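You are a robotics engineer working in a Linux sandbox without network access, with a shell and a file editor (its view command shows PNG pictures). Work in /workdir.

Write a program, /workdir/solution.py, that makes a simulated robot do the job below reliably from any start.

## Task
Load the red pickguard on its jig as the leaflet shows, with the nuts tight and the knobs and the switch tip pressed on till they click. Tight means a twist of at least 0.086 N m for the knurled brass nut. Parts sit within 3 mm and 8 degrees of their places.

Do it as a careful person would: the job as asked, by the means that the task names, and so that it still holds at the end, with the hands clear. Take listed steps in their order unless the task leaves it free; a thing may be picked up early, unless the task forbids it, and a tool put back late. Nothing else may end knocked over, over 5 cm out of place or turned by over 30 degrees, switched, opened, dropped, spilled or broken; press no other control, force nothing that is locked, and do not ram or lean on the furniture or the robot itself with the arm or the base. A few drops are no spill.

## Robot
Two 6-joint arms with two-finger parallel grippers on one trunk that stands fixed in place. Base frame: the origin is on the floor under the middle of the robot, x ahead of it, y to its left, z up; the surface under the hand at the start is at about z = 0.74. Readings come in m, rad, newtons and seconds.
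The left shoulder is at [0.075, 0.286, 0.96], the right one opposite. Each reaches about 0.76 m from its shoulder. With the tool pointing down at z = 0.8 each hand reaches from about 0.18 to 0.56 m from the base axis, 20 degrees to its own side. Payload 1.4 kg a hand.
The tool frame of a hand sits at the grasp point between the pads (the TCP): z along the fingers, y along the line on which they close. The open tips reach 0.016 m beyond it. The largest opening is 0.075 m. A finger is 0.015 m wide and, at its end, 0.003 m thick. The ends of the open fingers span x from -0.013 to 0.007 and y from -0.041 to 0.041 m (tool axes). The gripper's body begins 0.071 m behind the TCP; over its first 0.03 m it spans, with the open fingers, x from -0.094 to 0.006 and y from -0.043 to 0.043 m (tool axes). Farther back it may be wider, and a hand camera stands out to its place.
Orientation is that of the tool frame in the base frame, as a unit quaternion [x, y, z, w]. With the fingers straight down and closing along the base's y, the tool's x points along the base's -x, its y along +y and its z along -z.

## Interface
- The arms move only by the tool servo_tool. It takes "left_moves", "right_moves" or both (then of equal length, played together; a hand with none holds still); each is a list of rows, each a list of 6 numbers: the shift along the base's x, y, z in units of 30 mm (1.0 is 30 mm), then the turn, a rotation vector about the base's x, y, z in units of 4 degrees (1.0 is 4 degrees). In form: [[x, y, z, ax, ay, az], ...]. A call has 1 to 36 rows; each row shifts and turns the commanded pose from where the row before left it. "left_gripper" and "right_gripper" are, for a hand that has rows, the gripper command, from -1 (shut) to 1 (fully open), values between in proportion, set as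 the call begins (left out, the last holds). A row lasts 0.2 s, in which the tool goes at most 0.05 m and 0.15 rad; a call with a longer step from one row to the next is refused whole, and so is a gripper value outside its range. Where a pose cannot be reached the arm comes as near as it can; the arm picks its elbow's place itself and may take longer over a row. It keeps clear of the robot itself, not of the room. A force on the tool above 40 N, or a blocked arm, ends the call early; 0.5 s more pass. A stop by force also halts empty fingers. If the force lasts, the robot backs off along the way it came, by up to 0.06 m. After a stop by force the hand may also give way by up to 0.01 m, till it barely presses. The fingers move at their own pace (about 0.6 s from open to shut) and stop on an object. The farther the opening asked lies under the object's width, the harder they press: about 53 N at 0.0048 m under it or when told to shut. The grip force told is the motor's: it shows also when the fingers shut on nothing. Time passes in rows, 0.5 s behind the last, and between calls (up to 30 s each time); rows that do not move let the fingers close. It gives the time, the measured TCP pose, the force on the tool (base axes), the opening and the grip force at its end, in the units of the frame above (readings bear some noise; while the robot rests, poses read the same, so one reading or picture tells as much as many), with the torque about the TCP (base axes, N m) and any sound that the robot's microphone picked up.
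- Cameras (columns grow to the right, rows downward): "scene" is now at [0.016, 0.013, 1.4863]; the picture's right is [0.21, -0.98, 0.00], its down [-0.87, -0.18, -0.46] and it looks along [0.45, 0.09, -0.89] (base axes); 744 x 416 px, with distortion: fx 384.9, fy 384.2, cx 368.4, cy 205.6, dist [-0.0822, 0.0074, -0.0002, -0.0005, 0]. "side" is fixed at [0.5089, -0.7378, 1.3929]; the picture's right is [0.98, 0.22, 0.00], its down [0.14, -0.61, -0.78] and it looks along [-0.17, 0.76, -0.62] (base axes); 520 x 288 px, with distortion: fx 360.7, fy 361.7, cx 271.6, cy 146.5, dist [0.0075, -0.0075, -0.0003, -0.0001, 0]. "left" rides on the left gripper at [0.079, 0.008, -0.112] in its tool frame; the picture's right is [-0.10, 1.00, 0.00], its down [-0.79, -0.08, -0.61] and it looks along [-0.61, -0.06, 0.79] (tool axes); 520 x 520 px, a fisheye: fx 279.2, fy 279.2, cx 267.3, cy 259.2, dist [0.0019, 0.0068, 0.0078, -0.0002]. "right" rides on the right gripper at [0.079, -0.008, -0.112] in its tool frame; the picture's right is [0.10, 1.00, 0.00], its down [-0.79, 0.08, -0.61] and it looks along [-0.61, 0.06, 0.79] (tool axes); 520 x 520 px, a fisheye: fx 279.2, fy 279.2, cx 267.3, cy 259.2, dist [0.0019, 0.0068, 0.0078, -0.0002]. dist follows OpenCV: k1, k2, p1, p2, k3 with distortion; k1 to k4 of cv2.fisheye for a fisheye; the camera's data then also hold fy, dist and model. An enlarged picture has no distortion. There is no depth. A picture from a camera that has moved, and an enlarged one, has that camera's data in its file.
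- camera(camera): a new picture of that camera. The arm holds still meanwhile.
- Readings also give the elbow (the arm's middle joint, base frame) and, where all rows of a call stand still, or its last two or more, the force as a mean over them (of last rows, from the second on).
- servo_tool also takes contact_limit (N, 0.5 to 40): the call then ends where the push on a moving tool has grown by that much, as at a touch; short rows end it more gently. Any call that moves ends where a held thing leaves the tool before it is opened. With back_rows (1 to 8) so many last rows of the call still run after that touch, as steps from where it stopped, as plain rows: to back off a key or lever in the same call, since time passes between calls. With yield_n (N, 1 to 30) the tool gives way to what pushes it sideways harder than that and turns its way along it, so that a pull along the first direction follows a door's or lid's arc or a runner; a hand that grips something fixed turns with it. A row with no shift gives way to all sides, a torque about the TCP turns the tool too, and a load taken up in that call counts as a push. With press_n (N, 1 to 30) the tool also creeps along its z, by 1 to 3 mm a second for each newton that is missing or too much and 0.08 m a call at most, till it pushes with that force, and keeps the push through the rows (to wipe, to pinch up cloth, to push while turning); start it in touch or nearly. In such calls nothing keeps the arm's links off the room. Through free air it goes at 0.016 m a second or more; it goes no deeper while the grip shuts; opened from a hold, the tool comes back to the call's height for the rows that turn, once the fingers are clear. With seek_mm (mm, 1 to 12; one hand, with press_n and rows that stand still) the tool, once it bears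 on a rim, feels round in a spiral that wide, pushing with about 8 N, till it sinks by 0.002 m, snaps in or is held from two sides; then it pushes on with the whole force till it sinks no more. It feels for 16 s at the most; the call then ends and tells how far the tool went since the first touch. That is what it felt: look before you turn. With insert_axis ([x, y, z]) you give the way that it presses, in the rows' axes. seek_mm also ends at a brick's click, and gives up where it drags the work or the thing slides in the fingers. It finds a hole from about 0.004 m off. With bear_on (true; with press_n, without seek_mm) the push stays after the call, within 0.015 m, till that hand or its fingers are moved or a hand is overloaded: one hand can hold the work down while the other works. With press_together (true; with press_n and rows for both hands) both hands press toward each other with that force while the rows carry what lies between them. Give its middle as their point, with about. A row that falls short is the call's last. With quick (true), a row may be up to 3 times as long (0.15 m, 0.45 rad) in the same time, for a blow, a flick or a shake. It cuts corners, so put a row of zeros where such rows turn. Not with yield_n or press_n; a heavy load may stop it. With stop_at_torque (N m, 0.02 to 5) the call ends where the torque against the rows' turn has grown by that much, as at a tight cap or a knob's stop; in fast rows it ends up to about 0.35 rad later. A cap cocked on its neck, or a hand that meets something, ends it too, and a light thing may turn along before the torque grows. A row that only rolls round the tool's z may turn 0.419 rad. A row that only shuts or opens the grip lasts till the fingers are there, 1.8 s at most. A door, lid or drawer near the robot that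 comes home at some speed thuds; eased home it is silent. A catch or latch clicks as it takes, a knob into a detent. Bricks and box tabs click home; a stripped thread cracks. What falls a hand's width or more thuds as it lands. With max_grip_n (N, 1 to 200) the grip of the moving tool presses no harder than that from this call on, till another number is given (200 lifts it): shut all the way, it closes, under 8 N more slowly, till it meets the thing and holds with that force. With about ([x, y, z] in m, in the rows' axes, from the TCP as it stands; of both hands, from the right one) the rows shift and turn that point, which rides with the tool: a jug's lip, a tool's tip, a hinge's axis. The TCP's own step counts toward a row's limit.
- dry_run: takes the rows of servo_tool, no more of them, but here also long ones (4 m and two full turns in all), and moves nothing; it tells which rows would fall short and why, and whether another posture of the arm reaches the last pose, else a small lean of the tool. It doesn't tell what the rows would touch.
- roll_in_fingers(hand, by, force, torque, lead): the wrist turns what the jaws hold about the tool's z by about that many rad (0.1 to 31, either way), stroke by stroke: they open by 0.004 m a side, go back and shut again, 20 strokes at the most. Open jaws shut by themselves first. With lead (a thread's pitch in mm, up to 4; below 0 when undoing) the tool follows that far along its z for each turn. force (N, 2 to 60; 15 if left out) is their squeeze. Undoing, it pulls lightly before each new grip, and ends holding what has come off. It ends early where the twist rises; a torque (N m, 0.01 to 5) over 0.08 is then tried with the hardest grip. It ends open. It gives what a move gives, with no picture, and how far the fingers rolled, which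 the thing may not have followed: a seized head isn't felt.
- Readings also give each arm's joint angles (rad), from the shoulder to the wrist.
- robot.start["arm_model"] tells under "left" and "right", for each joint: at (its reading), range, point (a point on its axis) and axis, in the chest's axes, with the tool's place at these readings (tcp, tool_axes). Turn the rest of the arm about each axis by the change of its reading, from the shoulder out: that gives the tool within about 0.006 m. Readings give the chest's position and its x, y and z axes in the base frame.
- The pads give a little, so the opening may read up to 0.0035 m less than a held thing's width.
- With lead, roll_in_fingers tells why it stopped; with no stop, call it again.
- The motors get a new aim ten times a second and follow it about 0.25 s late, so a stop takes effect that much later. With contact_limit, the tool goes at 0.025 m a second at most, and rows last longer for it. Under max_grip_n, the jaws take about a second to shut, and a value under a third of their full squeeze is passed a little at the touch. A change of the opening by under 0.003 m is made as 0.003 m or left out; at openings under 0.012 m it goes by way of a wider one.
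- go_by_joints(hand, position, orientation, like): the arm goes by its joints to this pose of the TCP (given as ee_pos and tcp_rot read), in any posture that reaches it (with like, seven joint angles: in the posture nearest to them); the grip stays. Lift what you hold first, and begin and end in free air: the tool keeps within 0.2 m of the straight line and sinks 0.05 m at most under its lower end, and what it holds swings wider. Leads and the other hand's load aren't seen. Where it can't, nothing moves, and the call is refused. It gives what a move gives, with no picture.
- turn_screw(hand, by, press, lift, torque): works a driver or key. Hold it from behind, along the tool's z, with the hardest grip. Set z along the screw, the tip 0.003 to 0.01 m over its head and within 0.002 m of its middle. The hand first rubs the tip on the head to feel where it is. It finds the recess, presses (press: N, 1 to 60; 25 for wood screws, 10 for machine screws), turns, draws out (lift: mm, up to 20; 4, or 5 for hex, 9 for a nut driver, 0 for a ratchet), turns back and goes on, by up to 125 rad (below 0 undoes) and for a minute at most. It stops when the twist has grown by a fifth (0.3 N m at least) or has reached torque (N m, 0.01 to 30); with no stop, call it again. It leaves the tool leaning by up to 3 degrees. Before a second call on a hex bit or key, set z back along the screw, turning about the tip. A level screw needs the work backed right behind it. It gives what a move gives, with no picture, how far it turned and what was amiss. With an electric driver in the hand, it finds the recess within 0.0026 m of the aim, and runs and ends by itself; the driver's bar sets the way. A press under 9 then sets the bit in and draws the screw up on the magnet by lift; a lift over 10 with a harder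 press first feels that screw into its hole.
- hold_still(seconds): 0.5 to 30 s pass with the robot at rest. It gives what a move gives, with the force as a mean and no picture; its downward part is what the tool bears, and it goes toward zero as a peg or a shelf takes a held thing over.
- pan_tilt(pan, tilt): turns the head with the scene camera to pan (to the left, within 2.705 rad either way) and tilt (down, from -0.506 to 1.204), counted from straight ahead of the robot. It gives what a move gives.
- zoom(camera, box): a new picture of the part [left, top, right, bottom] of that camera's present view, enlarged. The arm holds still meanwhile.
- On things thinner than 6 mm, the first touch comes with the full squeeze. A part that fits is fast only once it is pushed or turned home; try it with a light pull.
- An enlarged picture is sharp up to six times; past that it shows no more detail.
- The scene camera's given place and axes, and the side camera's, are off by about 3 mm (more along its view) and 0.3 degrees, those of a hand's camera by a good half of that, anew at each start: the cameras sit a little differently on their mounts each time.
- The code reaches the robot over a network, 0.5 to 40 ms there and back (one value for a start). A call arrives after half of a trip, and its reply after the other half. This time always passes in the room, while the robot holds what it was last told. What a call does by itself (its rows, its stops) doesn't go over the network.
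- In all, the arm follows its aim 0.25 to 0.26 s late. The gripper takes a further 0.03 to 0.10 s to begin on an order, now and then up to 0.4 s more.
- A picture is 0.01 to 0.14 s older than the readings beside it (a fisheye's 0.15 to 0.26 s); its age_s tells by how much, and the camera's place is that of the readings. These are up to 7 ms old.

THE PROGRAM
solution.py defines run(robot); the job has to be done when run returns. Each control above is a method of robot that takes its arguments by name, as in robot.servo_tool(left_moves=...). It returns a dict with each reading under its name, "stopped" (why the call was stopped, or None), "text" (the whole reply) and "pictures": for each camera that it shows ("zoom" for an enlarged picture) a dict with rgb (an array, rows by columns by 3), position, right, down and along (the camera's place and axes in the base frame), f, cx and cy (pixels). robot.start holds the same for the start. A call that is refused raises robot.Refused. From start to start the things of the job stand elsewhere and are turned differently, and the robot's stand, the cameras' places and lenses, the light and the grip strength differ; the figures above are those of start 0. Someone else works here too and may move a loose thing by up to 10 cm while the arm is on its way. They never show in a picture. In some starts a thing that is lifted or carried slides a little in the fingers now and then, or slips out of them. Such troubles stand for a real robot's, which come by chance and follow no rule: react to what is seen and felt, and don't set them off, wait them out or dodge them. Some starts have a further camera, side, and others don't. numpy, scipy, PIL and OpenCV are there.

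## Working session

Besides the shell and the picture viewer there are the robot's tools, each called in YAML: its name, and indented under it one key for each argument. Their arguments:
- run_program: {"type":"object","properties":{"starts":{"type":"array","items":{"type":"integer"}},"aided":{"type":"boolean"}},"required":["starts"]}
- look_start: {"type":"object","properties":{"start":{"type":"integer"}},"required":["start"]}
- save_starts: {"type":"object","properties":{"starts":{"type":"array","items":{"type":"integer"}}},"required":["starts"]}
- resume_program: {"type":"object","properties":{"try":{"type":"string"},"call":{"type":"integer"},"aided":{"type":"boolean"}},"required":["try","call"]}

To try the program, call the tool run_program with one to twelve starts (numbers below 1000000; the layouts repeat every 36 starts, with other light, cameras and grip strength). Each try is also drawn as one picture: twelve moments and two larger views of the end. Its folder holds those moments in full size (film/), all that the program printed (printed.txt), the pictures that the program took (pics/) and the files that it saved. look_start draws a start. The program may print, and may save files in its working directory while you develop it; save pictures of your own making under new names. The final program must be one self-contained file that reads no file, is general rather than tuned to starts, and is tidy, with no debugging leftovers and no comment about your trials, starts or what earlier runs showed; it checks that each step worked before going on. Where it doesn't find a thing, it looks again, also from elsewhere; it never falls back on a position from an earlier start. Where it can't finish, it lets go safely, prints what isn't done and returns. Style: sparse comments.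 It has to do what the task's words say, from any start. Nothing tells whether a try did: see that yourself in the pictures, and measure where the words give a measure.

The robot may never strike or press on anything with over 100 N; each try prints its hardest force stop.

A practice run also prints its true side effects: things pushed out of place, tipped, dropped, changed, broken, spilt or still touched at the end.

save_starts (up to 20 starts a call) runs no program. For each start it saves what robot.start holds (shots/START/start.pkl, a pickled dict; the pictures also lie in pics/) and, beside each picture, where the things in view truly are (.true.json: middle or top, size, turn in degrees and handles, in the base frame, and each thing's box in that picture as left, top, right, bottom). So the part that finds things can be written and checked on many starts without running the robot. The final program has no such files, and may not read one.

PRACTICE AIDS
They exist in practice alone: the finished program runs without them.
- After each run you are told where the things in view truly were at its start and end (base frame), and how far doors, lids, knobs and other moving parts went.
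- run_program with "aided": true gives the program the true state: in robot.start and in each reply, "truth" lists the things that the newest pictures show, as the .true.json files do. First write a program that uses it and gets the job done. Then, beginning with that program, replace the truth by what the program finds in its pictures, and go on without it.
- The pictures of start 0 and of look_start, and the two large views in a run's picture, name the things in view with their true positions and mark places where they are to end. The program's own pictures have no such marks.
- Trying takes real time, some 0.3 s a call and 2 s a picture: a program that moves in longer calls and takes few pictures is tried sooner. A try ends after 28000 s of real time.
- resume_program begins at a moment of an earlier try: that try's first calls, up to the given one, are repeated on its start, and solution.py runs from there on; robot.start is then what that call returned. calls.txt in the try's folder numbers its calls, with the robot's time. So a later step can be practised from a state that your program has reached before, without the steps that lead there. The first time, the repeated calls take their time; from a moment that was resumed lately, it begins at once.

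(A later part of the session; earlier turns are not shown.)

```bash
cd /workdir/dev && cat p9_job.py p9z_run.py d_log.py d_spy.py d_main.py mk.sh tr.sh
```

```text
class Job(Bench):
    """The handling of the parts."""

    def free_spots(self, kind, relief, turns, count=16):
        pts = np.mgrid[self.low[0] + 0.035:self.high[0] - 0.15:0.01, self.low[1] + 0.075:self.high[1] - 0.07:0.01].reshape(2, -1).T
        cells = map_cells(pts)
        room = cv2.distanceTransform((relief.heights < TABLE + 0.002).astype(np.uint8), cv2.DIST_L2, 5)[cells[:, 0], cells[:, 1]] * CELL
        room = np.minimum(room, 0.06) * (pts[:, 0] > SLAB_HIGH[0] + 0.05) - np.linalg.norm(kind.shape.corners[:, :2], axis=1).max()
        spots = []
        while room.max() > 0.005 and len(spots) < count:
            spots.append(pts[room.argmax()])
            room[np.linalg.norm(pts - spots[-1], axis=1) < 0.07] = 0
        return np.array([flat_pose(x, y, TABLE, a) for x, y in spots for a in turns]).reshape(-1, 4, 4)

    def plan(self, thing, step, seat):
        """The next carry that brings a part nearer to its seat; one that lies is first stood up."""
        kind, relief = thing.kind, self.relief(thing, self.beneath(seat))
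        grasps = upright_grasps(kind)
        spots = self.free_spots(kind, relief, np.arange(0, kind.period or 0.1, PI / 12 if kind.period == PI else PI / 6))
        if kind.upright:
            tilts = np.radians([0, -8, 8, -15, 15])
            leaning = [pose((0, 0, -(kind.upright.shape.corners @ R[2]).min() - 0.0015), R)
                       for R in (rot(tilt * unit(rotvec(kind.rest[:3, :3]))) for tilt in tilts)]
            places = self.free_spots(kind.upright, relief, np.arange(0, 2 * PI, PI / 9), 9)
            goals = (places[:, None] @ leaning).reshape(-1, 4, 4) @ inv(kind.rest)
            costs = np.tile(4 * tilts ** 2, len(places))[:, None]
            leg = plan_legs(self.arms, grasps, thing.pose, goals, spots, relief, lambda arm: costs)
            return leg._replace(goal=above(leg.goal, 0.0015)) if leg and leg.final else leg
        spare = max(0.0, 1 - step.seat - min(grip.tips for grip in kind.grips)) * MM
        goals = np.array([seat @ pose((0, 0, spare), rot_z(a)) for a in np.arange(0, 2 * PI - 0.01, kind.period or PI / 12)])

        def room_to_turn(arm):
            return 0.4 * np.maximum(1.2 - np.nan_to_num(arm.rough_joints(goals[:, None] @ grasps.poses)[..., 5]), 0)

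        leg = plan_legs(self.arms, grasps, thing.pose, goals, spots, relief, room_to_turn if kind is NUT else None)
        return leg._replace(goal=above(leg.goal, -spare)) if leg and leg.final else leg

    def pick(self, leg, thing):
        """Tells whether the part was picked up; not if it lies otherwise than was planned for."""
        arm, planned, kind = leg.arm, thing.pose, thing.kind
        arm.drift = np.eye(4)
        self.travel(arm, above(thing.pose @ leg.grasp, HOVER), gape(leg.width))
        self.see_loose(arm, thing)
        if thing.kind is not kind or (np.abs(difference(planned, thing.pose)) > [0.008] * 3 + [0.2] * 3).any():
            return False
        T = thing.pose @ leg.grasp
        if leg.width > 0.06:
            clear = apply(thing.pose, thing.shape.corners)[:, 2].max() - hand_in(T[None], 0)[0, :, 2].min() + 0.004
            arm.move(above(T, clear))
            arm.settle(above(T, clear))
            self.see_loose(arm, thing, 0.005)
            T = thing.pose @ leg.grasp
            arm.settle(above(T, clear), within=0.0007)
        arm.move(above(T, 0.004), 0.008)
        arm.move(T)
        arm.settle(T)
        arm.grip(0)
        if not leg.width - 0.004 < arm.width < leg.width + 0.002:
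            raise Failed("the fingers did not close on the %s" % thing.name)
        hold = inv(arm.tool()) @ thing.pose
        self.load, self.hold = thing, shifted(hold, [0, inv(leg.grasp)[1, 3] - hold[1, 3], 0])
        arm.move(above(arm.tool(), HOVER), still=2)
        self.see_held(arm.picture(apply(arm.tool() @ self.hold, thing.shape.centre), thing.shape.radius + 0.008), True)
        return True

    def let_go(self, arm):
        if self.load:
            self.load.pose = arm.tool() @ self.hold
        arm.follow([arm.q])
        arm.grip(arm.width + 0.011)
        self.load = None
        arm.move(above(arm.tool(), HOVER), 0.008, still=2)

    def set_down(self, arm, goal):
        thing = self.load
        self.travel(arm, above(goal, HOVER) @ inv(self.hold))
        arm.move(above(goal, 0.003) @ inv(self.hold), 0.008)
        arm.follow(arm.line(above(goal, -0.002) @ inv(self.hold), 0.003))
        self.let_go(arm)
        thing.pose = flat_pose(*thing.pose[:2, 3], TABLE, yaw_of(thing.pose))

    def stand_up(self, arm, goal):
        kind, self.hold = self.load.kind, self.hold @ self.load.kind.rest
        self.load.become(kind.upright, self.load.pose @ kind.rest)
        self.set_down(arm, goal @ kind.rest)

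    def descend(self, arm, level, force):
        """Straight down till the part's base is at this level, with a push."""
        T = arm.tool()
        depth = (T @ self.hold)[2, 3] - level
        path = [arm.joints(above(T, -d)) for d in np.linspace(0, depth, int(abs(depth) / 0.003) + 3)[1:]]
        push = np.outer(np.linspace(0, 1, len(path)), arm.yielding([0, 0, -force], self.hold[:3, 3]))
        if not arm.follow(path, push, still=2):
            raise Failed("the %s arm was stopped" % arm.side)

    def beneath(self, seat):
        """The part that one with this seat goes onto."""
        near = [thing for thing in self.mounted[1:] if thing.kind is not GUARD and norm(thing.pose[:2, 3] - seat[:2, 3]) < 0.005]
        return near[0] if near else None

    def insert(self, arm, step, seat):
        """Brings the held part into its pocket or onto the part beneath; gives where its seat proved to be."""
        thing, depth, target = self.load, (step.entry - step.seat) * MM, self.beneath(seat)
        relative = inv(target.seat) @ seat if target else None
        reach, radius = thing.shape.radius if thing.kind.period else 0.0, thing.shape.radius + 0.035
        goal = above(seat, depth)
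        self.travel(arm, above(goal, 0.02) @ inv(self.hold))
        arm.move(above(goal, 0.009) @ inv(self.hold), still=2)
        self.sight(arm, goal[:3, 3], radius, target, True)
        for offset in (0, 0.5, -0.5, 0, 1.0, -1.0, 1.6, -1.6, 0):
            arm.settle(goal, self.hold, 0.0008, reach, 0.003)
            view = self.sight(arm, goal[:3, 3], radius, target)
            seat = target.pose @ relative if target else seat
            goal = above(seat, depth)
            aim = shifted(goal, unit((goal[:3, 3] - view.T[:3, 3]) * [1, 1, 0]) * offset * MM)
            arm.settle(aim, self.hold, 0.0004, reach, 0.002, 8)
            if arm.feel(aim, self.hold, reach, 0.002):
                self.descend(arm, *((seat[2, 3] + 0.002, 0.0) if thing.kind is NUT else (seat[2, 3] - 0.001, 1.5)))
                drift = arm.drift
                self.sight(arm, goal[:3, 3], radius)
                if thing.kind is not NUT:
                    arm.drift = drift
                if goal[2, 3] - thing.pose[2, 3] > min(0.6 * depth, depth - 0.005):
                    return seat
            arm.move(above(goal, 0.005) @ inv(self.hold))
        raise Failed("the %s does not go into its place" % thing.name)

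    def press(self, arm):
        """Pushes the held part on, harder and harder, till it clicks."""
        for force in (5, 9, 13, 17, 21, 26, 31):
            if "snap" in arm.heard or "click" in arm.heard:
                return
            self.descend(arm, (arm.tool() @ self.hold)[2, 3] - 0.002, force)
        if "snap" not in arm.heard and "click" not in arm.heard:
            raise Failed("the %s does not click" % self.load.name)

    def screw(self, arm, seat):
        """Starts the held nut on its thread, then turns it stroke by stroke till it is tight."""
        nut, axis = self.load, np.r_[seat[:2, 3], JIG_TOP + GUARD_TOP + 0.002]
        arm.feel(above(seat, -0.002), self.hold, 0.0, 0.002, 6)
        T, angles = arm.tool(), -0.07 * np.arange(1, 50)
        tools = np.array([turned(T, a, axis) for a in angles])
        free = np.isfinite(ease(arm, tools, 0.015, self.relief(self.beneath(seat)), 0.006)) & (joint_margin(arm.rough_joints(tools)) > 0.07)
        arm.swing(T, axis, angles[max(0, np.r_[free, False].argmin() - 1)], 4.0)
        self.let_go(arm)
        nut.pose = seat
        arm, first, angle = longest_stroke(self.arms, axis, 0.015, self.relief(nut, self.beneath(seat)), arm)
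        self.travel(arm, above(first, HOVER), 0.027)
        arm.move(above(first, 0.003))
        chunks, earlier = int(np.ceil(angle / 0.42)), []
        for _ in range(int(60 / angle) + 2):
            arm.settle(first, reach=0.0)
            view = self.sight(arm, axis, 0.04)
            nut.pose = fit_thing(view, nut, self.things(), [0.0004, 0.0004, 0.003] + [0.01] * 3, (14, 9, 5, 3)).pose
            arm.settle(first, within=0.0007, reach=0.0)
            arm.grip(0)
            if not 0.011 < arm.width < 0.017:
                raise Failed("the fingers did not close on the nut")
            T, twists = above(first, (arm.tool() - first)[2, 3]), np.full(chunks, np.nan)
            usual = np.nan_to_num(np.nanmedian(earlier, 0), nan=0.1) if len(earlier) > 1 else np.full(chunks, 0.1)
            for i in range(chunks):
                if not arm.swing(turned(T, -i * angle / chunks, axis), axis, -angle / chunks, 4.0):
                    break
                twists[i] = arm.twist
                if arm.twist > usual[i] + TIGHT and arm.steady_twist() > usual[i] + TIGHT:
                    return arm
            earlier.append(twists)
            arm.follow([arm.q])
            arm.grip(0.027)
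            back = wrap(yaw_of(first) - yaw_of(arm.tool()) - angle / 2) + angle / 2
            arm.swing(above(turned(first, -back, axis), 0.002), axis, back)
        raise Failed("the nut does not get tight")

    def lay_guard(self, arm, seat):
        point, inner = apply(seat, [-0.04, 0.02, 0.02]), pose((-0.03, -0.02, 0))
        self.travel(arm, above(seat, 0.045) @ inv(self.hold))
        self.sight(arm, point, 0.2, wide=True)
        for height, within in ((0.034, 0.001), (0.027, 0.0006), (0.017, 0.0006), (0.012, 0.0004)):
            arm.move(above(seat, height) @ inv(self.hold), 0.004, still=2)
            self.sight(arm, point, 0.2)
            arm.settle(above(seat, height) @ inner, self.hold @ inner, within, 0.1)
            self.sight(arm, point, 0.2)
        arm.move(above(seat, -0.002) @ inv(self.hold), 0.002, still=2)
        self.sight(arm, point, 0.2)

    def check_seated(self, arm, thing, seat):
        """Looks at the part that was just let go, and counts it as done if it sits in its place."""
        thing.pose = thing.seat = seat
        view = self.sight(arm, seat[:3, 3], thing.shape.radius + 0.035)
        fit = fit_thing(view, thing, self.things(), [0.001, 0.001, 0.002] + [0.03] * 3, (14, 9, 5, 3, 2.5))
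        miss = difference(seat, fit.pose)
        if fit.support < 0.3 or norm(miss[:3]) > 0.0025 or norm(miss[3:5]) > 0.08:
            thing.pose = fit.pose
            raise Failed("the %s does not sit in its place" % thing.name)
        thing.pose = above(seat, miss[2] * (not thing.kind.period or thing.kind is GUARD))
        self.refit(view, thing)
        self.loose.remove(thing)
        self.mounted.append(thing)

    def mount(self, arm, step, seat):
        thing, arm.heard = self.load, ""
        if step.kind is GUARD:
            self.lay_guard(arm, seat)
        else:
            seat = self.insert(arm, step, seat)
        if step.kind is NUT:
            arm = self.screw(arm, seat)
            seat = above(seat, GUARD_TOP - step.seat * MM)
        elif step.kind in (KNOB, TIP):
            self.press(arm)
        self.let_go(arm)
        self.check_seated(arm, thing, seat)

    def do(self, step):
        seat = self.jig.pose @ flat_pose(step.spot[0] * MM, step.spot[1] * MM, step.seat * MM, np.radians(step.spot[2]))
        handled = None
        for _ in range(8):
            parts = sorted((thing for thing in self.loose if thing.name == step.kind.name),
                           key=lambda thing: (thing is not handled, thing.pose[0, 3]))
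            plans = ((thing, self.plan(thing, step, seat)) for thing in parts)
            handled, leg = next((pair for pair in plans if pair[1]), (None, None))
            if leg is None:
                raise Failed("the %s is %s" % (step.kind.name, "out of reach" if parts else "not to be found"))
            if not self.pick(leg, handled):
                continue
            if not leg.final:
                self.set_down(leg.arm, leg.goal)
            elif handled.kind.upright:
                self.stand_up(leg.arm, leg.goal)
            else:
                return self.mount(leg.arm, step, leg.goal)
        raise Failed("the %s can't be brought to the jig" % step.kind.name)

    def free_hand(self):
        """Puts down what the hand still holds, and takes the hand up."""
        arm = self.active
        if arm is None:
            return
        arm.resync()
        if self.load and arm.width > 0.004 and "left the tool" not in str(arm.stop):
            arm.move(above(arm.tool(), 0.02), 0.006)
            relief = self.relief()
            spots = self.free_spots(self.load.kind, relief, np.arange(0, 2 * PI, PI / 12))
            costs = ease(arm, spots @ inv(self.hold), arm.width, relief) if len(spots) else [np.inf]
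            if np.isfinite(min(costs)):
                return self.set_down(arm, spots[np.argmin(costs)])
            raise Failed("there is no room to put the %s down" % self.load.name)
        self.load = None
        self.let_go(arm)

    def withdraw(self):
        for way_out in (self.free_hand, lambda: self.load and self.let_go(self.active), self.park):
            try:
                way_out()
            except (Failed, self.robot.Refused) as failure:
                print("Trouble:", failure)

    def prepare(self):
        for arm in self.arms:
            arm.follow(eased(arm.q, PARKED[arm.side], arm.side))
        self.find_jig()
        self.survey()
        for arm in self.arms:
            self.calibrate(arm)
        self.look_round()

    def work(self):
        self.prepare()
        failures = 0
        while len(self.mounted) <= len(STEPS):
            try:
                if failures:
                    self.free_hand()
                    self.survey()
                    self.look_round()
                self.do(STEPS[len(self.mounted) - 1])
                failures = 0
            except (Failed, self.robot.Refused) as failure:
                print("Trouble:", failure)
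                failures += 1
                if failures > 2:
                    raise
        self.park()


def run(robot):
    job = Job(robot)
    try:
        job.work()
        print("Done: the pickguard is loaded.")
    except (Failed, robot.Refused) as failure:
        print("Stopped:", failure)
        job.withdraw()
        print("Not done:", ", ".join(step.kind.name for step in STEPS[max(len(job.mounted) - 1, 0):]) or "parking the arm")


# ---- development harness ----
import pickle, time, traceback, functools, os
np.set_printoptions(precision=1, suppress=True, linewidth=220)
class Tap:
    def __init__(s, robot):
        s._r = robot; s.start = robot.start; s.Refused = robot.Refused; s.log = []; s.t = 0; s.truth = robot.start.get('truth'); s.n0 = 0
    def __getattr__(s, name):
        def call(**kw):
            r = getattr(s._r, name)(**kw); s.t = r.get('time', s.t); s.truth = r.get('truth') or s.truth
            d = {k: v for k, v in r.items() if k not in ('pictures', 'truth')}
            d['pictures'] = {c: {k: v for k, v in p.items() if k != 'rgb'} for c, p in r.get('pictures', {}).items()}
            s.log.append((name, kw, d))
            odd = [l for l in r.get('text', '').split('\n') if not l.startswith(('left_', 'right_', 'time', 'chest', 'head', 'left joints', 'right joints', 'stops so far'))]
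            if odd and name not in ('zoom', 'camera', 'dry_run'): say('!', name, ' | '.join(odd)[:330])
            return r
        return call
TAP = None; LINES = []; MARKS = []; SAVED = {}
def say(*a):
    LINES.append('%d %.0f ' % (TAP.n0 + len(TAP.log), TAP.t) + ' '.join(str(x) for x in a))
def mm(v): return (np.asarray(v) * 1000).round(1).tolist()
def dd(A, B): d = np.r_[B[:3, 3] - A[:3, 3], rotvec(B[:3, :3] @ A[:3, :3].T)]; return '%s %s' % (mm(d[:3]), np.degrees(d[3:]).round(1).tolist())
_fit_pose = fit_pose
def fit_pose(views, edges, start, prior, *a, **k):
    f = _fit_pose(views, edges, start, prior, *a, **k)
    import sys; who = sys._getframe(1).f_code.co_name
    if who == 'fit_thing': who = sys._getframe(2).f_code.co_name
    if who == '<listcomp>': who = sys._getframe(3).f_code.co_name
    if who not in QUIET:
        say('   fit', who, 'sup %.2f n %d' % (f.support, f.count), dd(prior, f.pose))
        for v in views:
            if getattr(v, 'call', None): MARKS.append((v.call, who, v.project(apply(f.pose, edges(v, f.pose)[:, :3])).astype(np.float32)))
    return f
QUIET = {'rate'}
_init = View.__init__
def _vinit(s, data):
    _init(s, data); s.call = len(TAP.log) if TAP and list(data.get('along')) != [0, 0, -1] else None
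View.__init__ = _vinit
def spy(cls, name, text):
    f = getattr(cls, name)
    @functools.wraps(f)
    def g(s, *a, **k):
        n = len(TAP.log); r = f(s, *a, **k); say('  ', name, '(%d)' % (len(TAP.log) - n), text(s, r, *a, **k)); return r
    setattr(cls, name, g)
def snapshot(job):
    st = dict(job.__dict__); st.pop('robot'); st.pop('ground', None); st['wide'] = copy(job.wide); st['wide'].rgb = None; [st['wide'].__dict__.pop(k, 0) for k in ('tones', 'maps')]
    class P(pickle.Pickler):
        def persistent_id(s, o):
            if isinstance(o, Tap): return ('tap',)
            if isinstance(o, View): return ('view', dict(o.__dict__))
            if isinstance(o, Kind): return ('kind', o.name)
            if isinstance(o, Shape): return ('shape', [k.name for k in KINDS if k.shape is o][0])
            if isinstance(o, Arm) and not s.inner: return ('arm', o.side, {k: v for k, v in o.__dict__.items() if k not in ('robot', 'reply')})
            if isinstance(o, Thing): return ('thing', id(o), o.kind.name, {k: v for k, v in o.__dict__.items() if k not in ('kind', 'shape')})
    import io; b = io.BytesIO(); p = P(b); p.inner = False; st['ground'] = cv2.imencode('.png', np.clip((job.ground - 0.7) * 1e4, 0, 60000).astype(np.uint16))[1]; p.dump(st); SAVED[TAP.n0 + len(TAP.log)] = b.getvalue()
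def restore(job, blob):
    import io; seen = {}
    class U(pickle.Unpickler):
        def persistent_load(s, p):
            K = {k.name: k for k in KINDS}
            if p[0] == 'tap': return TAP
            if p[0] == 'view': v = View.__new__(View); v.__dict__.update(p[1]); return v
            if p[0] == 'kind': return K[p[1]]
            if p[0] == 'shape': return K[p[1]].shape
            if p[0] == 'arm':
                if p[1] not in seen: a = seen[p[1]] = Arm(TAP, p[1]); a.__dict__.update(p[2])
                return seen[p[1]]
            if p[1] not in seen: t = seen[p[1]] = Thing(K[p[2]], None); t.__dict__.update(p[3])
            return seen[p[1]]
    job.__dict__.update(U(io.BytesIO(blob)).load()); job.ground = (cv2.imdecode(job.ground, -1) * 1e-4 + 0.7).astype(np.float32)
KINDS = (JIG, GUARD, LEAFLET, STAND, BAR) + PARTS
def harness(robot, main):
    global TAP
    TAP = Tap(robot); t0 = time.time(); c0 = time.process_time()
    try: main(TAP)
    except BaseException: say('CRASH', traceback.format_exc()[-1500:]); print(LINES[-1][-150:])
    finally:
        say('real %.0f cpu %.0f' % (time.time() - t0, time.process_time() - c0)); print(LINES[-1])
        if type(robot).__name__ != 'Replay':
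            open('trace.txt', 'w').write('\n'.join(LINES) + '\n')
            pickle.dump(dict(start=robot.start, first=TAP.start, n0=TAP.n0, log=TAP.log, marks=MARKS, saved=SAVED), open('log.pkl', 'wb'))
spy(Arm,'calibrate',lambda s,r,*a:'%.2f %s'%(r,(s.model*1000).round(0).astype(int).tolist() if len(a[0])>7 else ''))
spy(Arm,'settle',lambda s,r,T,hold=np.eye(4),*a,**k:'err %s at %s'%(mm(r),dd(T,s.tool()@hold)))
spy(Arm,'move',lambda s,r,T,*a,**k:dd(T,s.tool()))
spy(Arm,'grip',lambda s,r,*a,**k:mm(s.width))
spy(Arm,'swing',lambda s,r,T,axis,angle,force=0,*a,**k:'%s %.2f twist %.2f w %s %s'%(r,angle,s.twist,mm(s.width),dd(turned(T,angle,axis),s.tool())))
spy(Arm,'steady_twist',lambda s,r:'%.3f'%r)
spy(Job,'descend',lambda s,r,arm,level,f:'f %s above %s z %s F %s %s'%(f,mm((arm.tool()@s.hold)[2,3]-level),mm((arm.tool()@s.hold)[2,3]-JIG_TOP),arm.reply[arm.side+'_ft_force'],arm.heard))
_feel=Arm.feel
def feel(s,goal,hold,*a,**k):
    st=Arm.step; T=[]
    def step(s,*a): st(s,*a); T.append('%.1f,%.1f,%.1f'%tuple(((s.tool()@hold)-goal)[:3,3]*1000))
    Arm.step=step
    try: r=_feel(s,goal,hold,*a,**k)
    finally: Arm.step=st
    say('   feel',r,' '.join(T),dd(goal,s.tool()@hold).split('] ')[1]); return r
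Arm.feel=feel
spy(Job,'sight',lambda s,r,arm,p,*a,**k:('part-point %s'%mm(s.load.pose[:3,3]-p)+' %.1f'%np.degrees(wrap(yaw_of(s.load.pose),PI/18)) if s.load.kind is not GUARD else 'guard '+dd(s.jig.pose,s.load.pose)) if s.load else '')
def listing(s): return ' '.join('%s(%.0f,%.0f,%.0f|%.0f)'%(t.kind.name[:7],*t.pose[:3,3]*1000,np.degrees(yaw_of(t.pose))) for t in s.loose+list(s.fixtures.values()))+' MISSING %s'%s.missing()
spy(Job,'survey',lambda s,r:'jig %s '%mm(s.jig.pose[:3,3])+listing(s))
spy(Job,'look_round',lambda s,r:listing(s))
spy(Job,'check_seated',lambda s,r,arm,t,seat:'SEATED %s %s'%(t.name,dd(seat,t.pose)))
_pick=Job.pick
def pick(s,leg,thing):
    say('PICK',thing.kind.name,leg.arm.side,mm(thing.pose[:3,3]),'w',mm(leg.width),'lean %.0f'%np.degrees(np.arcsin(-leg.grasp[2,0])),'final' if leg.final else 'via %s'%mm(leg.goal[:2,3])); return _pick(s,leg,thing)
Job.pick=pick
_do=Job.do
def do(s,step):
    snapshot(s); say('STEP',len(s.mounted),step.kind.name)
    try: return _do(s,step)
    except Exception as e: say('FAILED',repr(e)); raise
Job.do=do
_print=print
def print(*a):
    if a[0]!=LINES[-1] and a[0]!=LINES[-1][-150:]: say('PRINT',*a); a=(TAP.n0+len(TAP.log),)+a
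    _print(*a)
_run=run
def run(robot): harness(robot,_run)
#!/bin/bash
cd /workdir/dev; cat p[0-9]*.py "$@" > ../solution.py; python -c "import ast;ast.parse(open('/workdir/solution.py').read())"
#!/bin/bash
# tr.sh RUN FROM TO [width]
awk -v a=$2 -v b=$3 '$1>=a && $1<=b' /workdir/runs/$1/trace.txt | sed -E 's/ +/ /g; s/, /,/g; s/^([0-9]+) [0-9]+ /\1 /' | cut -c1-${4:-170}
```

```bash
cd /workdir && ls runs | tail -30 && for s in 0 3 4 7 10 12 13; do echo "== $s"; grep -E "STEP|PRINT|CRASH" runs/030_start$s/trace.txt | awk '{printf "%s:", $1; for(i=3;i<=NF&&i<=12;i++) printf " %s",$i; printf "; "}' | sed 's/STEP //g' | cut -c1-1500; echo; done
```

```text
018_start10
019_start10
020_start10
021_start10
022_start10
023_start10
024_start10
025_start10
026_start10
027_start10
028_start10
029_start0
029_start1
029_start10
029_start12
029_start13
029_start16
029_start3
029_start4
029_start5
029_start6
029_start7
029_start8
030_start0
030_start10
030_start12
030_start13
030_start3
030_start4
030_start7
== 0
115: 1 coil; 123: PRINT Trouble: the left arm was stopped; 195: 1 coil; 223: 2 coil; 250: 3 coil; 292: 4 cover; 325: 5 cover; 365: 6 cover; 400: 7 pot; 434: 8 pot; 465: 9 pot; 465: PRINT Trouble: the pot is not to be found; 484: 9 pot; 485: PRINT Trouble: the right arm was stopped on its way; 556: 9 pot; 556: PRINT Trouble: the pot is not to be found; 556: PRINT Stopped: the pot is not to be found; 561: PRINT Not done: pot, switch, pickguard, nut, nut, nut, knob,; 

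== 3
59: 1 coil; 61: PRINT Trouble: the coil is not where it was; 76: 1 coil; 115: 2 coil; 152: 3 coil; 186: 4 cover; 228: 5 cover; 254: 6 cover; 295: 7 pot; 327: 8 pot; 360: 9 pot; 385: 10 switch; 416: 11 pickguard; 467: 12 nut; 786: 13 nut; 1057: 14 nut; 1277: 15 knob; 1309: PRINT Trouble: the right arm was stopped; 1313: PRINT Trouble: the right arm was stopped; 1317: PRINT Trouble: the right arm was stopped; 1317: PRINT Stopped: the right arm was stopped; 1321: PRINT Trouble: the right arm was stopped; 1325: PRINT Not done: knob, knob, knob, switch tip; 

== 4
57: 1 coil; 105: 2 coil; 142: 3 coil; 177: 4 cover; 212: 5 cover; 253: 6 cover; 285: 7 pot; 314: 8 pot; 344: 9 pot; 373: 10 switch; 409: 11 pickguard; 411: PRINT Trouble: the pickguard is not where it was; 424: 11 pickguard; 426: PRINT Trouble: the pickguard is not where it was; 439: 11 pickguard; 441: PRINT Trouble: the pickguard is not where it was; 441: PRINT Stopped: the pickguard is not where it was; 446: PRINT Not done: pickguard, nut, nut, nut, knob, knob, knob,; 

== 7
58: 1 coil; 91: 2 coil; 120: 3 coil; 154: 4 cover; 178: 5 cover; 205: 6 cover; 241: 7 pot; 277: 8 pot; 307: 9 pot; 331: 10 switch; 358: 11 pickguard; 419: 12 nut; 704: 13 nut; 967: 14 nut; 1259: 15 knob; 1452: PRINT Trouble: the knob does not go into its place; 1471: 15 knob; 1496: 16 knob; 1543: 17 knob; 1588: 18 switch tip; 1789: PRINT Trouble: the switch tip does not go into its; 1807: 18 switch tip; 2011: PRINT Trouble: the switch tip does not go into its; 2029: 18 switch tip; 2232: PRINT Trouble: the switch tip does not go into its; 2232: PRINT Stopped: the switch tip does not go into its; 2241: PRINT Not done: switch tip; 

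== 10
58: 1 coil; 95: 2 coil; 148: 3 coil; 207: 4 cover; 235: 5 cover; 261: 6 cover; 291: 7 pot; 327: 8 pot; 358: 9 pot; 362: PRINT Trouble: the pot is not where it was; 377: 9 pot; 407: 10 switch; 441: 11 pickguard; 498: 12 nut; 738: 13 nut; 1007: 14 nut; 1298: 15 knob; 1333: 16 knob; 1369: 17 knob; 1402: 18 switch tip; 1412: PRINT Trouble: the left arm was stopped on its way; 1427: 18 switch tip; 1439: PRINT Trouble: the left arm was stopped on its way; 1443: PRINT Trouble: the left arm was stopped; 1443: PRINT Stopped: the left arm was stopped; 1448: PRINT Not done: switch tip; 

== 12
57: 1 coil; 100: 2 coil; 137: 3 coil; 171: 4 cover; 180: PRINT Trouble: the right arm was stopped on its way; 195: 4 cover; 228: 5 cover; 257: 6 cover; 290: 7 pot; 434: 8 pot; 472: 9 pot; 504: 10 switch; 543: 11 pickguard; 604: 12 nut; 865: 13 nut; 1207: PRINT Trouble: the nut does not get tight; 1285: 13 nut; 1648: PRINT Trouble: the nut does not get tight; 1726: 13 nut; 1726: PRINT Trouble: the nut is not to be found; 1726: PRINT Stopped: the nut is not to be found; 1731: PRINT Not done: nut, nut, knob, knob, knob, switch tip; 

== 13
56: 1 coil; 82: 2 coil; 123: 3 coil; 148: 4 cover; 177: 5 cover; 234: 6 cover; 274: 7 pot; 297: 8 pot; 329: 9 pot; 363: 10 switch; 397: 11 pickguard; 458: 12 nut; 500: PRINT Trouble: a pose is out of reach; 571: 12 nut; 725: PRINT Trouble: the nut does not go into its place; 800: 12 nut; 947: PRINT Trouble: the nut does not go into its place; 947: PRINT Stopped: the nut does not go into its place; 949: PRINT Trouble: there is no room to put the nut; 954: PRINT Not done: nut, nut, nut, knob, knob, knob, switch; 
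```

```bash
cd /workdir/dev && cat fake.py smoke.py t25.py t22.py res.py snap.py ed.py t2.py
```

```text
# kinematic stand-in that only checks that the code runs (pictures come from a logged run or are blank)
import pickle,sys,glob,cv2,numpy as np,importlib.util
def load_solution(path='/workdir/solution.py'):
    spec=importlib.util.spec_from_file_location('sol',path); m=importlib.util.module_from_spec(spec); sys.modules['sol']=m; spec.loader.exec_module(m); return m
class Diverged(BaseException): pass
class Replay:
    fake=True
    class Refused(Exception): pass
    def __init__(s,run):
        s.d=pickle.load(open(f'/workdir/runs/{run}/log.pkl','rb')); s.start=s.d['start']; s.i=0
        s.files=[f for f in sorted(glob.glob(f'/workdir/runs/{run}/pics/*.png'),key=lambda f:int(f.split('/')[-1].split('_')[0])) if not f.split('/')[-1].startswith('000_')]
        s.pic={}; k=0
        n=sum(len(r['pictures']) for _,_,r in s.d['log']); k=len(s.files)-n
        for i,(name,kw,r) in enumerate(s.d['log']):
            for c in r['pictures']: s.pic[i+1]=s.files[k]; k+=1
    def __getattr__(s,name):
        def call(**kw):
            if s.i>=len(s.d['log']) or s.d['log'][s.i][0]!=name: raise Diverged(f'call {s.i+1}: {name}')
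            r=dict(s.d['log'][s.i][2]); s.i+=1
            r['pictures']={c:dict(p,rgb=cv2.imread(s.pic[s.i])[:,:,::-1]) for c,p in r['pictures'].items()}
            return r
        return call
def sheet(run,calls,cols=4,size=460,out='/workdir/pics/a.png',marks=True):
    from mont import mont
    R=Replay(run); ims=[]
    for c in calls:
        c=min(R.pic,key=lambda k:abs(k-c-0.1)); im=cv2.imread(R.pic[c]); k=size/im.shape[1]; im=cv2.resize(im,None,fx=k,fy=k,interpolation=cv2.INTER_AREA if k<1 else cv2.INTER_CUBIC)
        for j,(n,who,uv) in enumerate([m for m in R.d['marks'] if m[0]==c and marks]):
            for u in (uv+0.5)*k-0.5:
                if abs(u).max()<3000: cv2.circle(im,(int(u[0]*16),int(u[1]*16)),11,[(0,255,0),(255,0,255),(0,0,255),(255,255,0)][j%4],-1,cv2.LINE_AA,4)
        cv2.putText(im,str(c),(4,22),0,0.7,(0,255,255),2); ims.append(im)
    mont(ims,min(cols,len(ims)),out)
if __name__=='__main__':
    if sys.argv[1]=='replay':
        m=load_solution(); m.run(Replay(sys.argv[2])); open('/workdir/pics/trace.txt','w').write('\n'.join(m.LINES)+'\n')
    else: sheet(sys.argv[1],[int(x) for x in sys.argv[4:]],int(sys.argv[2]),int(sys.argv[3]))
# ideal kinematic robot, vision switched off: checks the code paths and the planner on true layouts
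from fake import *
import time,os
from t2 import truth
from scipy.spatial.transform import Rotation
m=load_solution()
class R:
    fake=True
    class Refused(Exception): pass
    def __init__(s,st):
        s.start=pickle.load(open(f'../shots/{st}/start.pkl','rb')); s.t=0; s.w={k:0.075 for k in m.SIDES}; s.tw=0; s.turn=0
        s.T={k:m.pose(s.start[k+'_ee_pos'],Rotation.from_quat(s.start[k+'_tcp_rot']).as_matrix()) for k in m.SIDES}
    def reply(s):
        r=dict(time=s.t,stopped=None,text='',pictures={},heard='snap')
        for k in m.SIDES:
            q=m.ik(k,s.T[k]); assert np.isfinite(q).all()
            j=q*([-1,1,1,1,1,1] if k=='left' else [1,1,1,1,-1,-1])+[0,0,0,0,np.pi/2,0]
            r.update({k+'_joint angles':np.insert(j,2,0),k+'_ee_pos':s.T[k][:3,3].copy(),k+'_tcp_rot':Rotation.from_matrix(s.T[k][:3,:3]).as_quat(),k+'_width':s.w[k],k+'_moment':[0,0,max(0,s.turn-36)*0.19],k+'_ft_force':[0,0,0]})
        return r
    def go_by_joints(s,hand,position,orientation): s.t+=0.7; s.T[hand]=m.pose(position,Rotation.from_quat(orientation).as_matrix()); return s.reply()
    def servo_tool(s,**kw):
        for k in m.SIDES:
            if k+'_gripper' in kw: s.w[k]=(kw[k+'_gripper']+1)*0.0375 or s.width; s.t+=0.5
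            for row in kw.get(k+'_moves',[]):
                assert m.norm(row[:3])*.03<=.05 and m.norm(row[3:])*np.radians(4)<=.15
                s.T[k]=m.pose(s.T[k][:3,3]+np.array(row[:3])*.03,m.rot(np.radians(4)*np.array(row[3:]))@s.T[k][:3,:3]); s.t+=0.2
                if s.w[k]==0.015 and s.screw: s.turn-=row[5]*np.radians(4)
        s.t+=0.5; return s.reply()
K={'coil':m.COIL,'cover':m.COVER,'potentiometer':m.POT,'switch':m.SWITCH,'nut':m.NUT,'knob':m.KNOB,'pickguard':m.GUARD}
def layout(job,st):
    TR=truth(st); g=[t for t in TR if 'guard' in t['name']][0]
    job.jig=m.Thing(m.JIG,m.flat_pose(g['centre'][0],g['centre'][1]-0.24,m.JIG_TOP,0)); job.mounted=[job.jig]
    if os.path.exists(f'lay/{st}.pkl'): D=pickle.load(open(f'lay/{st}.pkl','rb')); job.jig.pose=D['J']
    KN={k.name:k for k in m.KINDS}; job.scene_error=np.eye(4); s=job; J=job.jig.pose
    s.low, s.high = J[:2, 3] + m.BENCH_LOW, J[:2, 3] + m.BENCH_HIGH
    s.ground = np.full(m.MAP_SIZE, m.TABLE + m.NEIGHBOURS, np.float32); s.ground[:, m.map_cells(s.low)[1]:m.map_cells(s.high)[1]] = m.TABLE; s.ground[m.map_cells(J[:2, 3] + m.WALL)[0]:] = m.TABLE + 1.0
    for t in TR:
        k=K.get(t['name'].split()[-1])
        if k is None: continue
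        T=m.flat_pose(*t['centre'][:2],t['foot_top_z'][0],np.radians(t['yaw']+(90 if k is m.GUARD else 0)))
        if k is m.POT: T=T@m.pose((-0.003,0,0))
        job.loose.append(m.Thing(k,T))
        if k is m.GUARD: job.fixtures['stand']=m.Thing(m.STAND,T)
    job.fixtures['leaflet']=m.Thing(m.LEAFLET,J@m.pose((0.16,0,-0.03))); job.fixtures['bar']=m.Thing(m.BAR,J@m.flat_pose(-0.17,-0.235,-0.03,np.pi/2))
    rng=np.random.default_rng(st)
    if os.path.exists(f'lay/{st}.pkl'):
        job.loose=[m.Thing(KN[n],T) for n,T in D['loose']]; job.fixtures={n:m.Thing(KN[n],T) for n,T in D['fix'].items()}
    for name in job.missing():
        k=m.LYING_TIP if 'tip' in name else [k for k in m.PARTS if k.name==name][0]; rel=job.relief()
        while 1:
            p=np.r_[rng.uniform(J[:2,3]+[-0.2,-0.37],J[:2,3]+[0.15,-0.13]),m.TABLE]
            if rel.height(p[None],22)[0]<0.742 and p[0]>0.2: break
        job.loose.append(m.Thing(k,m.flat_pose(*p,rng.uniform(0,6.28))))
    job.wide=m.View(job.robot.start['pictures']['scene'])
def sight(s,arm,point,radius,target=None,wide=False):
    s.robot._r.t+=1
    if s.load: s.load.pose=arm.tool()@s.hold
    v=arm.lens(); v.width=arm.width; return v
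m.Job.sight=sight; m.Job.see_loose=lambda *a:None; m.Job.see_held=lambda *a:None; m.Job.refit=lambda *a:None
m.Arm.picture=lambda s,*a:None; m.Arm.friction=lambda s,q:np.zeros(6); m.fit_thing=lambda v,t,*a:m.Fit(t.pose,0.8,100,None)
m.TAPQ=1; m.Job.survey=m.Job.look_round=lambda s:None
_p=m.Job.pick
def pick(s,leg,thing):
    s.robot._r.width=leg.width; s.robot._r.screw=False; s.robot._r.turn=0; print('%s %s w%.0f L%.0f%s'%(thing.kind.name[:4],leg.arm.side[0],leg.width*1000,np.degrees(np.arcsin(-leg.grasp[2,0])),' |' if leg.final else '>'),end=' ',flush=True); return _p(s,leg,thing)
m.Job.pick=pick
_s=m.Job.screw
def screw(s,*a): s.robot._r.screw=True; return _s(s,*a)
m.Job.screw=screw
_l=m.longest_stroke
def ls(*a): r=_l(*a); print('[%s %.1f]'%(r[0].side[0],r[2]),end=' '); return r
m.longest_stroke=ls
_pl=m.Job.plan
def plan(s,thing,step,seat):
    r=_pl(s,thing,step,seat)
    if r is None:
        rel=s.relief(thing,s.beneath(seat)); G=m.upright_grasps(thing.kind); T=thing.pose@G.poses; print('\n  NO PLAN',thing.name,m.mm(thing.pose[:3,3]),'%.0f'%np.degrees(m.yaw_of(thing.pose)),'J',m.mm(s.jig.pose[:2,3]))
        for a in s.arms:
            mg=np.minimum(m.joint_margin(a.rough_joints(T)),m.joint_margin(a.rough_joints(m.pose((0,0,m.HOVER))@T))); ok=mg>0.035
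            print('   ',a.side,'d %.3f'%m.norm(thing.pose[:2,3]-m.ARM_ROOT[a.side][:2]),'margin %.2f'%mg.max(),'reach',ok.sum(),'room',m.mm(rel.room(T[ok],m.gape(G.widths[ok])).max()) if ok.any() else '', 'finite',np.isfinite(m.ease(a,T,G.widths,rel)).sum(),'at goal',np.isfinite(m.ease(a,seat@G.poses,G.widths,rel)).sum())
        if STOP: raise KeyboardInterrupt
    return r
m.Job.plan=plan; STOP=True
for st in map(int,sys.argv[1:]):
    m.TAP=m.Tap(R(st)); m.TAP._r.screw=False; job=m.Job(m.TAP); t0=time.time(); m.LINES.append('')
    def prepare(s):
        for arm in s.arms: arm.follow(m.eased(arm.q,m.PARKED[arm.side],arm.side))
        layout(s,st)
    m.Job.prepare=prepare; print('\n==',st)
    try: job.work()
    except KeyboardInterrupt: pass
    except m.Failed as e: print('FAILED',e); job.withdraw()
    print('\nsim %.0f cpu %.0f calls %d'%(m.TAP.t,time.time()-t0,len(m.TAP.log)))
open('/workdir/pics/trace.txt','w').write('\n'.join(m.LINES))
# views of a logged run with their true (modelled) poses
from snap import *
from mont import mont
def views_of(run,calls):
    R=Replay(run); J=dict(jobs(run)); out=[]
    for c in calls:
        job=J[max(k for k in J if k<c)]; name,kw,r=R.d['log'][c-1]; arm=job.arms[kw['camera']=='right']
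        for i in range(max(k for k in J if k<c),c):
            if arm.side+'_ee_pos' in R.d['log'][i][2]: arm.read(R.d['log'][i][2])
        v=m.View(dict(r['pictures']['zoom'],rgb=cv2.imread(R.pic[c])[:,:,::-1])); arm.drift=np.eye(4)
        v.mount,v.width,v.q,v.play=m.inv(m.fk(arm.side,arm.q))@v.T,arm.width,arm.q,arm.play; arm.place_view(v); v.job=job; out.append(v)
    return out
def overlay(v,things,size=460,others=()):
    k=size/v.w; im=cv2.resize(v.rgb[:,:,::-1],None,fx=k,fy=k,interpolation=cv2.INTER_CUBIC)
    for j,t in enumerate(things):
        for u in (v.project(m.apply(t.pose,m.visible_edges(v,t,t.pose,others)[:,:3]))+0.5)*k-0.5: cv2.circle(im,(int(u[0]*16),int(u[1]*16)),14,[(0,255,0),(255,0,255),(0,0,255)][j%3],-1,cv2.LINE_AA,4)
    return im
if __name__=='__main__':
    V=views_of('030_start7',[1592,1594,1608,1610]); ims=[]
    for v,p in zip(V,[(300,240),(300,240),(236,146),(236,146)]):
        t=m.Thing(m.LYING_TIP,m.flat_pose(p[0]/1e3,p[1]/1e3,.74,0)); F=[]
        for a in np.arange(24)*np.pi/12:
            T=m.best_shift(v,[m.turned(t.pose,a,t.centre())],lambda v,T:m.visible_edges(v,t,T,[]),0.012)[1]
            F.append(m.fit_thing(v,t,[],m.world_prior(T,[.005,.005,.001],[.006,.006,.1]),(10,7,5,3,2.5),T))
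        F.sort(key=lambda f:-f.support); print([(round(f.support,2),int(np.degrees(m.yaw_of(f.pose)))) for f in F[:8]]); t.pose=F[0].pose
        c=((v.project(t.centre())+0.5)*1400/v.w).astype(int); ims.append(overlay(v,[t],1400)[c[1]-240:c[1]+240,c[0]-220:c[0]+220])
    mont(ims,4)
# offline survey on logged runs: python t22.py 029 0 5 13
from fake import *
from mont import mont
from t2 import truth
m=load_solution(); ims=[]
def surveyed(run):
    R=Replay(run); m.TAP=m.Tap(R); m.LINES.append(''); job=m.Job(m.TAP)
    for arm in job.arms: arm.follow(m.eased(arm.q,m.PARKED[arm.side],arm.side))
    job.find_jig(); keep=[]; bv=job.bench_views; job.bench_views=lambda:(keep.append(bv()),keep[0])[1]; job.survey(); del job.bench_views
    return job,keep[0]
if __name__=='__main__':
  for st in sys.argv[2:]:
    job,views=surveyed(f'{sys.argv[1]}_start{st}'); f=m.level_view(views,m.TABLE,job.low-0.03,job.high+[0,0.02],0.001); im=f.rgb[:,:,::-1].copy()
    for t in job.loose:
        if t.kind is m.GUARD: continue
        cs,_=cv2.findContours(m.widened(m.silhouette(f,t.shape,t.pose),3),cv2.RETR_EXTERNAL,cv2.CHAIN_APPROX_NONE); cv2.drawContours(im,cs,-1,(0,255,0),1)
        cv2.putText(im,t.name[-4:],tuple(int(x) for x in cs[0][0,0]-[0,3]),0,0.45,(0,255,255),1)
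    TR=truth(st); d=np.median([x['centre'][:2]-t.pose[:2,3] for t in job.loose for x in TR if np.hypot(*(x['centre'][:2]-t.pose[:2,3]))<0.015],0)
    bad=[(t.name,x['name']) for t in job.loose for x in TR if np.hypot(*(x['centre'][:2]-t.pose[:2,3]-d))<0.012 and x['name'].split()[-1][:3]!=t.name[:3]]
    print(st,' '.join('%s%.1f'%(t.name[-3:],t.merit) for t in job.loose[1:]),job.missing(),bad or ''); ims.append(im)
  mont(ims[:4],2)
# python res.py RUN CALL -> d_res.py with the job's state at that call
import sys,pickle,base64,zlib,numpy as np
run,call=sys.argv[1],int(sys.argv[2])
d=pickle.load(open(f'/workdir/runs/{run}/log.pkl','rb'))
print(sorted(d['saved']))
st=dict(d.get('first') or d['start']); st['pictures']={c:dict(p,rgb=np.zeros_like(p['rgb'])) for c,p in st['pictures'].items()}
b=base64.b64encode(zlib.compress(pickle.dumps((st,d['saved'][call],call)))).decode()
open('d_res.py','w').write('''
def resumed(robot):
    import base64,zlib
    st,blob,n0=pickle.loads(zlib.decompress(base64.b64decode(%r)))
    now=robot.start; robot.start=st; robot.n0=n0; robot.first=st
    job=Job(robot); restore(job,blob)
    for arm in job.arms:
        if arm.side+'_ee_pos' in now: arm.read(now)
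        arm.lost=True
    return job
'''%b)
from fake import *
m=load_solution()
def jobs(run):
    R=Replay(run); m.TAP=m.Tap(R)
    for k,b in sorted(R.d['saved'].items()):
        job=m.Job(m.TAP); m.restore(job,b); yield k,job
if __name__=='__main__':
  for run in sys.argv[1:]:
    for k,job in jobs(run):
        if len(job.mounted) in (1,6,11,12,13,15,17,18): print(k,len(job.mounted),*[(a.bias*1000).round().astype(int).tolist()+['|']+(a.drag*1000).round().astype(int).tolist() for a in job.arms])
def sub(f,a,b):
    s=open(f).read(); assert s.count(a)==1,(f,a,s.count(a)); open(f,'w').write(s.replace(a,b))
def between(f,a,b,new):
    s=open(f).read(); i=s.index(a); j=s.index(b,i) if b else len(s); open(f,'w').write(s[:i]+new+s[j:])
import json,glob,numpy as np
from p0_kin import *
def truth(st):
    out={}
    for f in glob.glob(f'/workdir/shots/{st}/pics/*.true.json'):
        for t in json.load(open(f))['things']: out[(t['name'],tuple(t['centre']))]=t
    return list(out.values())
if __name__=='__main__':
  for st in range(18):
    T=truth(st); g=[t for t in T if 'pickguard' in t['name']][0]; J=np.array(g['centre'][:2])+[0,-0.24]
    d=lambda p,k:norm(np.array(p[:2])-ARM_ROOT[k][:2])
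    far=sorted([(round(min(d(t['centre'],k) for k in SIDES),3),t['name'].split()[-1],t['centre'][:2],int(t['yaw'])) for t in T])[::-1][:2]
    near=min(T,key=lambda t:t['centre'][0])
    print(st,len(T),'J',J.round(2),'coil1 L/R %.2f %.2f'%tuple(d(J+[.082,.034],k) for k in SIDES),'pot1 %.2f %.2f'%tuple(d(J+[-.038,-.039],k) for k in SIDES),far,near['name'].split()[-1],near['centre'][:2])
```

```bash
cd /workdir/dev && ./tr.sh 030_start0 116 124 230; echo; ./tr.sh 030_start0 465 486 330 | grep -v "fit " ; echo; ./tr.sh 030_start3 59 63 200; echo; ./tr.sh 030_start4 409 412 200; echo; ./tr.sh 030_start10 358 362; echo; ./tr.sh 030_start10 1402 1413 330
```

```text
118 fit see_loose sup 0.78 n 244 [0.1,0.7,0.3] [-0.2,-0.0,-0.0]
119 move (1) [-0.3,1.6,-4.6] [0.6,0.3,0.0]
120 move (1) [0.9,-0.5,1.4] [0.1,-0.1,0.1]
121 settle (1) err 0.8 at [0.1,-0.7,0.9] [0.0,0.1,-0.1]
122 grip (1) 12.5
123 ! servo_tool stopped in row 6 (left hand): the held thing left the tool; the commanded pose is now the measured one
123 FAILED Failed('the left arm was stopped')
123 PRINT Trouble: the left arm was stopped

465 sight (1) 
465 check_seated (1) SEATED pot [-0.0,-0.3,-0.0] [0.0,0.0,-0.7]
465 STEP 9 pot
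465 FAILED Failed('the pot is not to be found')
465 PRINT Trouble: the pot is not to be found
468 grip (1) 30.0
469 move (1) [-0.8,-0.4,1.1] [-0.1,0.1,0.1]
480 survey (11) jig [371.6,86.3,770.0] pickgua(336,336,761|1) switch(194,398,740|91) knob(582,-195,740|-0) knob(249,-184,740|-0) knob(314,-180,740|-0) nut(249,-251,740|-0) nut(192,-30,740|-0) lying s(400,233,740|-171) stand(336,336,761|1) leaflet(549,95,740|-1) bar(203,-149,740|90) MISSING ['pot','nut']
484 look_round (4) pickgua(336,336,761|1) switch(194,398,740|91) knob(582,-195,740|-0) knob(249,-184,740|-0) knob(314,-180,740|-0) nut(249,-251,740|-0) nut(192,-30,740|-0) lying s(400,233,740|-171) pot(180,-271,740|-176) nut(167,-148,740|0) stand(336,336,761|1) leaflet(549,95,740|-1) bar(203,-149,740|90) MISSING []
484 STEP 9 pot
484 PICK pot right [179.6,-270.5,740.0] w 9.5 lean -12 final
485 ! servo_tool right hand out of reach,approached as far as the arm can: row 8 (row 8: the arm would meet the robot's body; short by 0.009 m and 0.0 rad)
485 FAILED Failed('the right arm was stopped on its way')
485 PRINT Trouble: the right arm was stopped on its way

59 fit fit_mounted sup 0.78 n 394 [-0.1,-0.4,0.5] [-0.3,-0.0,-0.0]
59 calibrate (0) 0.60 [0,-10,-2,-30,-16,4,-10,-5,-1,-4,-6,0,-1,-2,0,-1,1,1,0,1,1,8,11,0]
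59 look_round (0) pickgua(472,289,761|4) coil(592,-150,740|84) coil(672,-249,740|92) coil(534,-161,740|105) cover(567,-286,740|89) cover(508,-290,740|108) cover(617,-346,740|117) switch(287,364,740|12
59 STEP 1 coil
59 PICK coil right [534.3,-160.9,740.0] w 65.6 lean 50 final
61 fit see_loose sup 0.20 n 244 [0.1,-0.3,0.4] [-0.0,0.0,1.9]
61 FAILED Failed('the coil is not where it was')
61 PRINT Trouble: the coil is not where it was

409 fit fit_mounted sup 0.53 n 99 [-0.3,-0.3,0.2] [0.0,0.0,0.0]
409 sight (1) 
409 fit check_seated sup 0.69 n 101 [-0.4,-0.1,-1.5] [-0.2,-0.4,-0.1]
409 fit refit sup 0.66 n 95 [-0.3,0.1,-0.0] [-0.0,-0.0,-0.0]
409 check_seated (1) SEATED switch [-0.3,0.1,-0.0] [-0.0,-0.0,-0.0]
409 STEP 11 pickguard
409 PICK pickguard left [473.9,254.0,760.8] w 25.5 lean -0 final
411 fit see_loose sup 0.25 n 222 [-4.4,2.5,-0.2] [0.0,-0.0,-2.9]
411 FAILED Failed('the pickguard is not where it was')
411 PRINT Trouble: the pickguard is not where it was

358 fit fit_mounted sup 0.67 n 230 [-0.7,-0.3,0.2] [0.0,-0.0,-0.0]
358 sight (1) 
358 fit check_seated sup 0.59 n 142 [0.1,0.3,-0.2] [-0.1,0.5,-1.3]
358 fit refit sup 0.59 n 142 [0.2,0.4,-0.0] [-0.0,0.0,-1.1]
358 check_seated (1) SEATED pot [0.2,0.4,-0.0] [-0.0,0.0,-1.1]
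358 STEP 9 pot
358 PICK pot right [393.1,-241.5,740.0] w 9.5 lean -0 final
362 fit see_loose sup 0.10 n 173 [1.7,0.5,0.0] [0.0,0.0,-1.8]
362 fit see_loose sup 0.10 n 166 [-1.1,0.4,-0.0] [-0.0,0.0,0.1]
362 fit see_loose sup 0.10 n 146 [-1.3,-0.4,-0.0] [0.0,0.0,-0.1]
362 FAILED Failed('the pot is not where it was')
362 PRINT Trouble: the pot is not where it was

1402 fit fit_mounted sup 0.58 n 181 [-0.3,0.0,-0.5] [-0.1,0.0,0.1]
1402 sight (1) 
1402 fit check_seated sup 0.69 n 94 [0.2,-0.4,-0.8] [-0.5,-0.2,0.1]
1402 fit refit sup 0.68 n 94 [0.1,-0.2,0.0] [-0.0,0.0,0.0]
1402 check_seated (1) SEATED knob [0.1,-0.2,-0.8] [-0.0,0.0,0.0]
1402 STEP 18 switch tip
1402 PICK lying switch tip left [239.4,314.9,740.0] w 11.0 lean -0 via [238.6,296.0]
1405 fit see_loose sup 0.39 n 42 [0.1,0.0,0.0] [0.0,-0.0,-0.5]
1405 fit see_loose sup 0.34 n 58 [-0.1,-0.2,-0.0] [-0.0,-0.0,-1.6]
1405 fit see_loose sup 0.29 n 42 [0.2,-0.3,-0.0] [-0.0,-0.0,-3.8]
1405 fit see_loose sup 0.40 n 38 [0.3,0.0,0.0] [-0.0,0.0,0.5]
1405 PICK lying switch tip left [241.5,313.8,740.0] w 11.0 lean -30 final
1407 fit see_loose sup 0.45 n 42 [-0.1,-0.1,0.0] [-0.0,-0.0,6.4]
1407 fit see_loose sup 0.43 n 42 [-0.1,0.1,-0.0] [0.0,0.0,0.3]
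1407 fit see_loose sup 0.46 n 62 [-0.3,0.1,-0.0] [0.0,-0.1,6.0]
1407 fit see_loose sup 0.27 n 36 [-0.4,-0.3,-0.0] [-0.0,0.0,-0.0]
1407 PICK lying switch tip left [242.2,311.9,740.0] w 11.0 lean -12 via [238.6,296.0]
1409 fit see_loose sup 0.44 n 42 [0.4,-0.0,-0.0] [-0.0,-0.0,0.1]
1409 fit see_loose sup 0.31 n 42 [0.1,0.2,0.0] [-0.0,0.0,2.4]
1409 fit see_loose sup 0.31 n 42 [-0.4,0.4,0.0] [0.0,0.0,1.5]
1409 fit see_loose sup 0.43 n 36 [0.5,0.2,0.0] [0.0,-0.0,0.3]
1409 PICK lying switch tip left [240.1,315.5,740.0] w 11.0 lean -30 final
1411 fit see_loose sup 0.47 n 42 [0.4,0.3,0.1] [-0.0,-0.0,0.6]
1411 fit see_loose sup 0.40 n 42 [0.4,0.1,-0.0] [0.0,0.0,0.5]
1411 fit see_loose sup 0.46 n 62 [-0.0,-0.2,-0.0] [0.0,-0.1,0.5]
1411 fit see_loose sup 0.27 n 36 [-0.4,-0.7,0.0] [-0.0,0.0,-0.2]
1411 PICK lying switch tip left [241.0,313.8,740.1] w 11.0 lean -0 via [238.6,296.0]
1412 ! servo_tool left hand out of reach,approached as far as the arm can: row 15 (row 15: the arm would meet the robot's body; short by 0.003 m and 0.105 rad)
1412 FAILED Failed('the left arm was stopped on its way')
1412 PRINT Trouble: the left arm was stopped on its way
```

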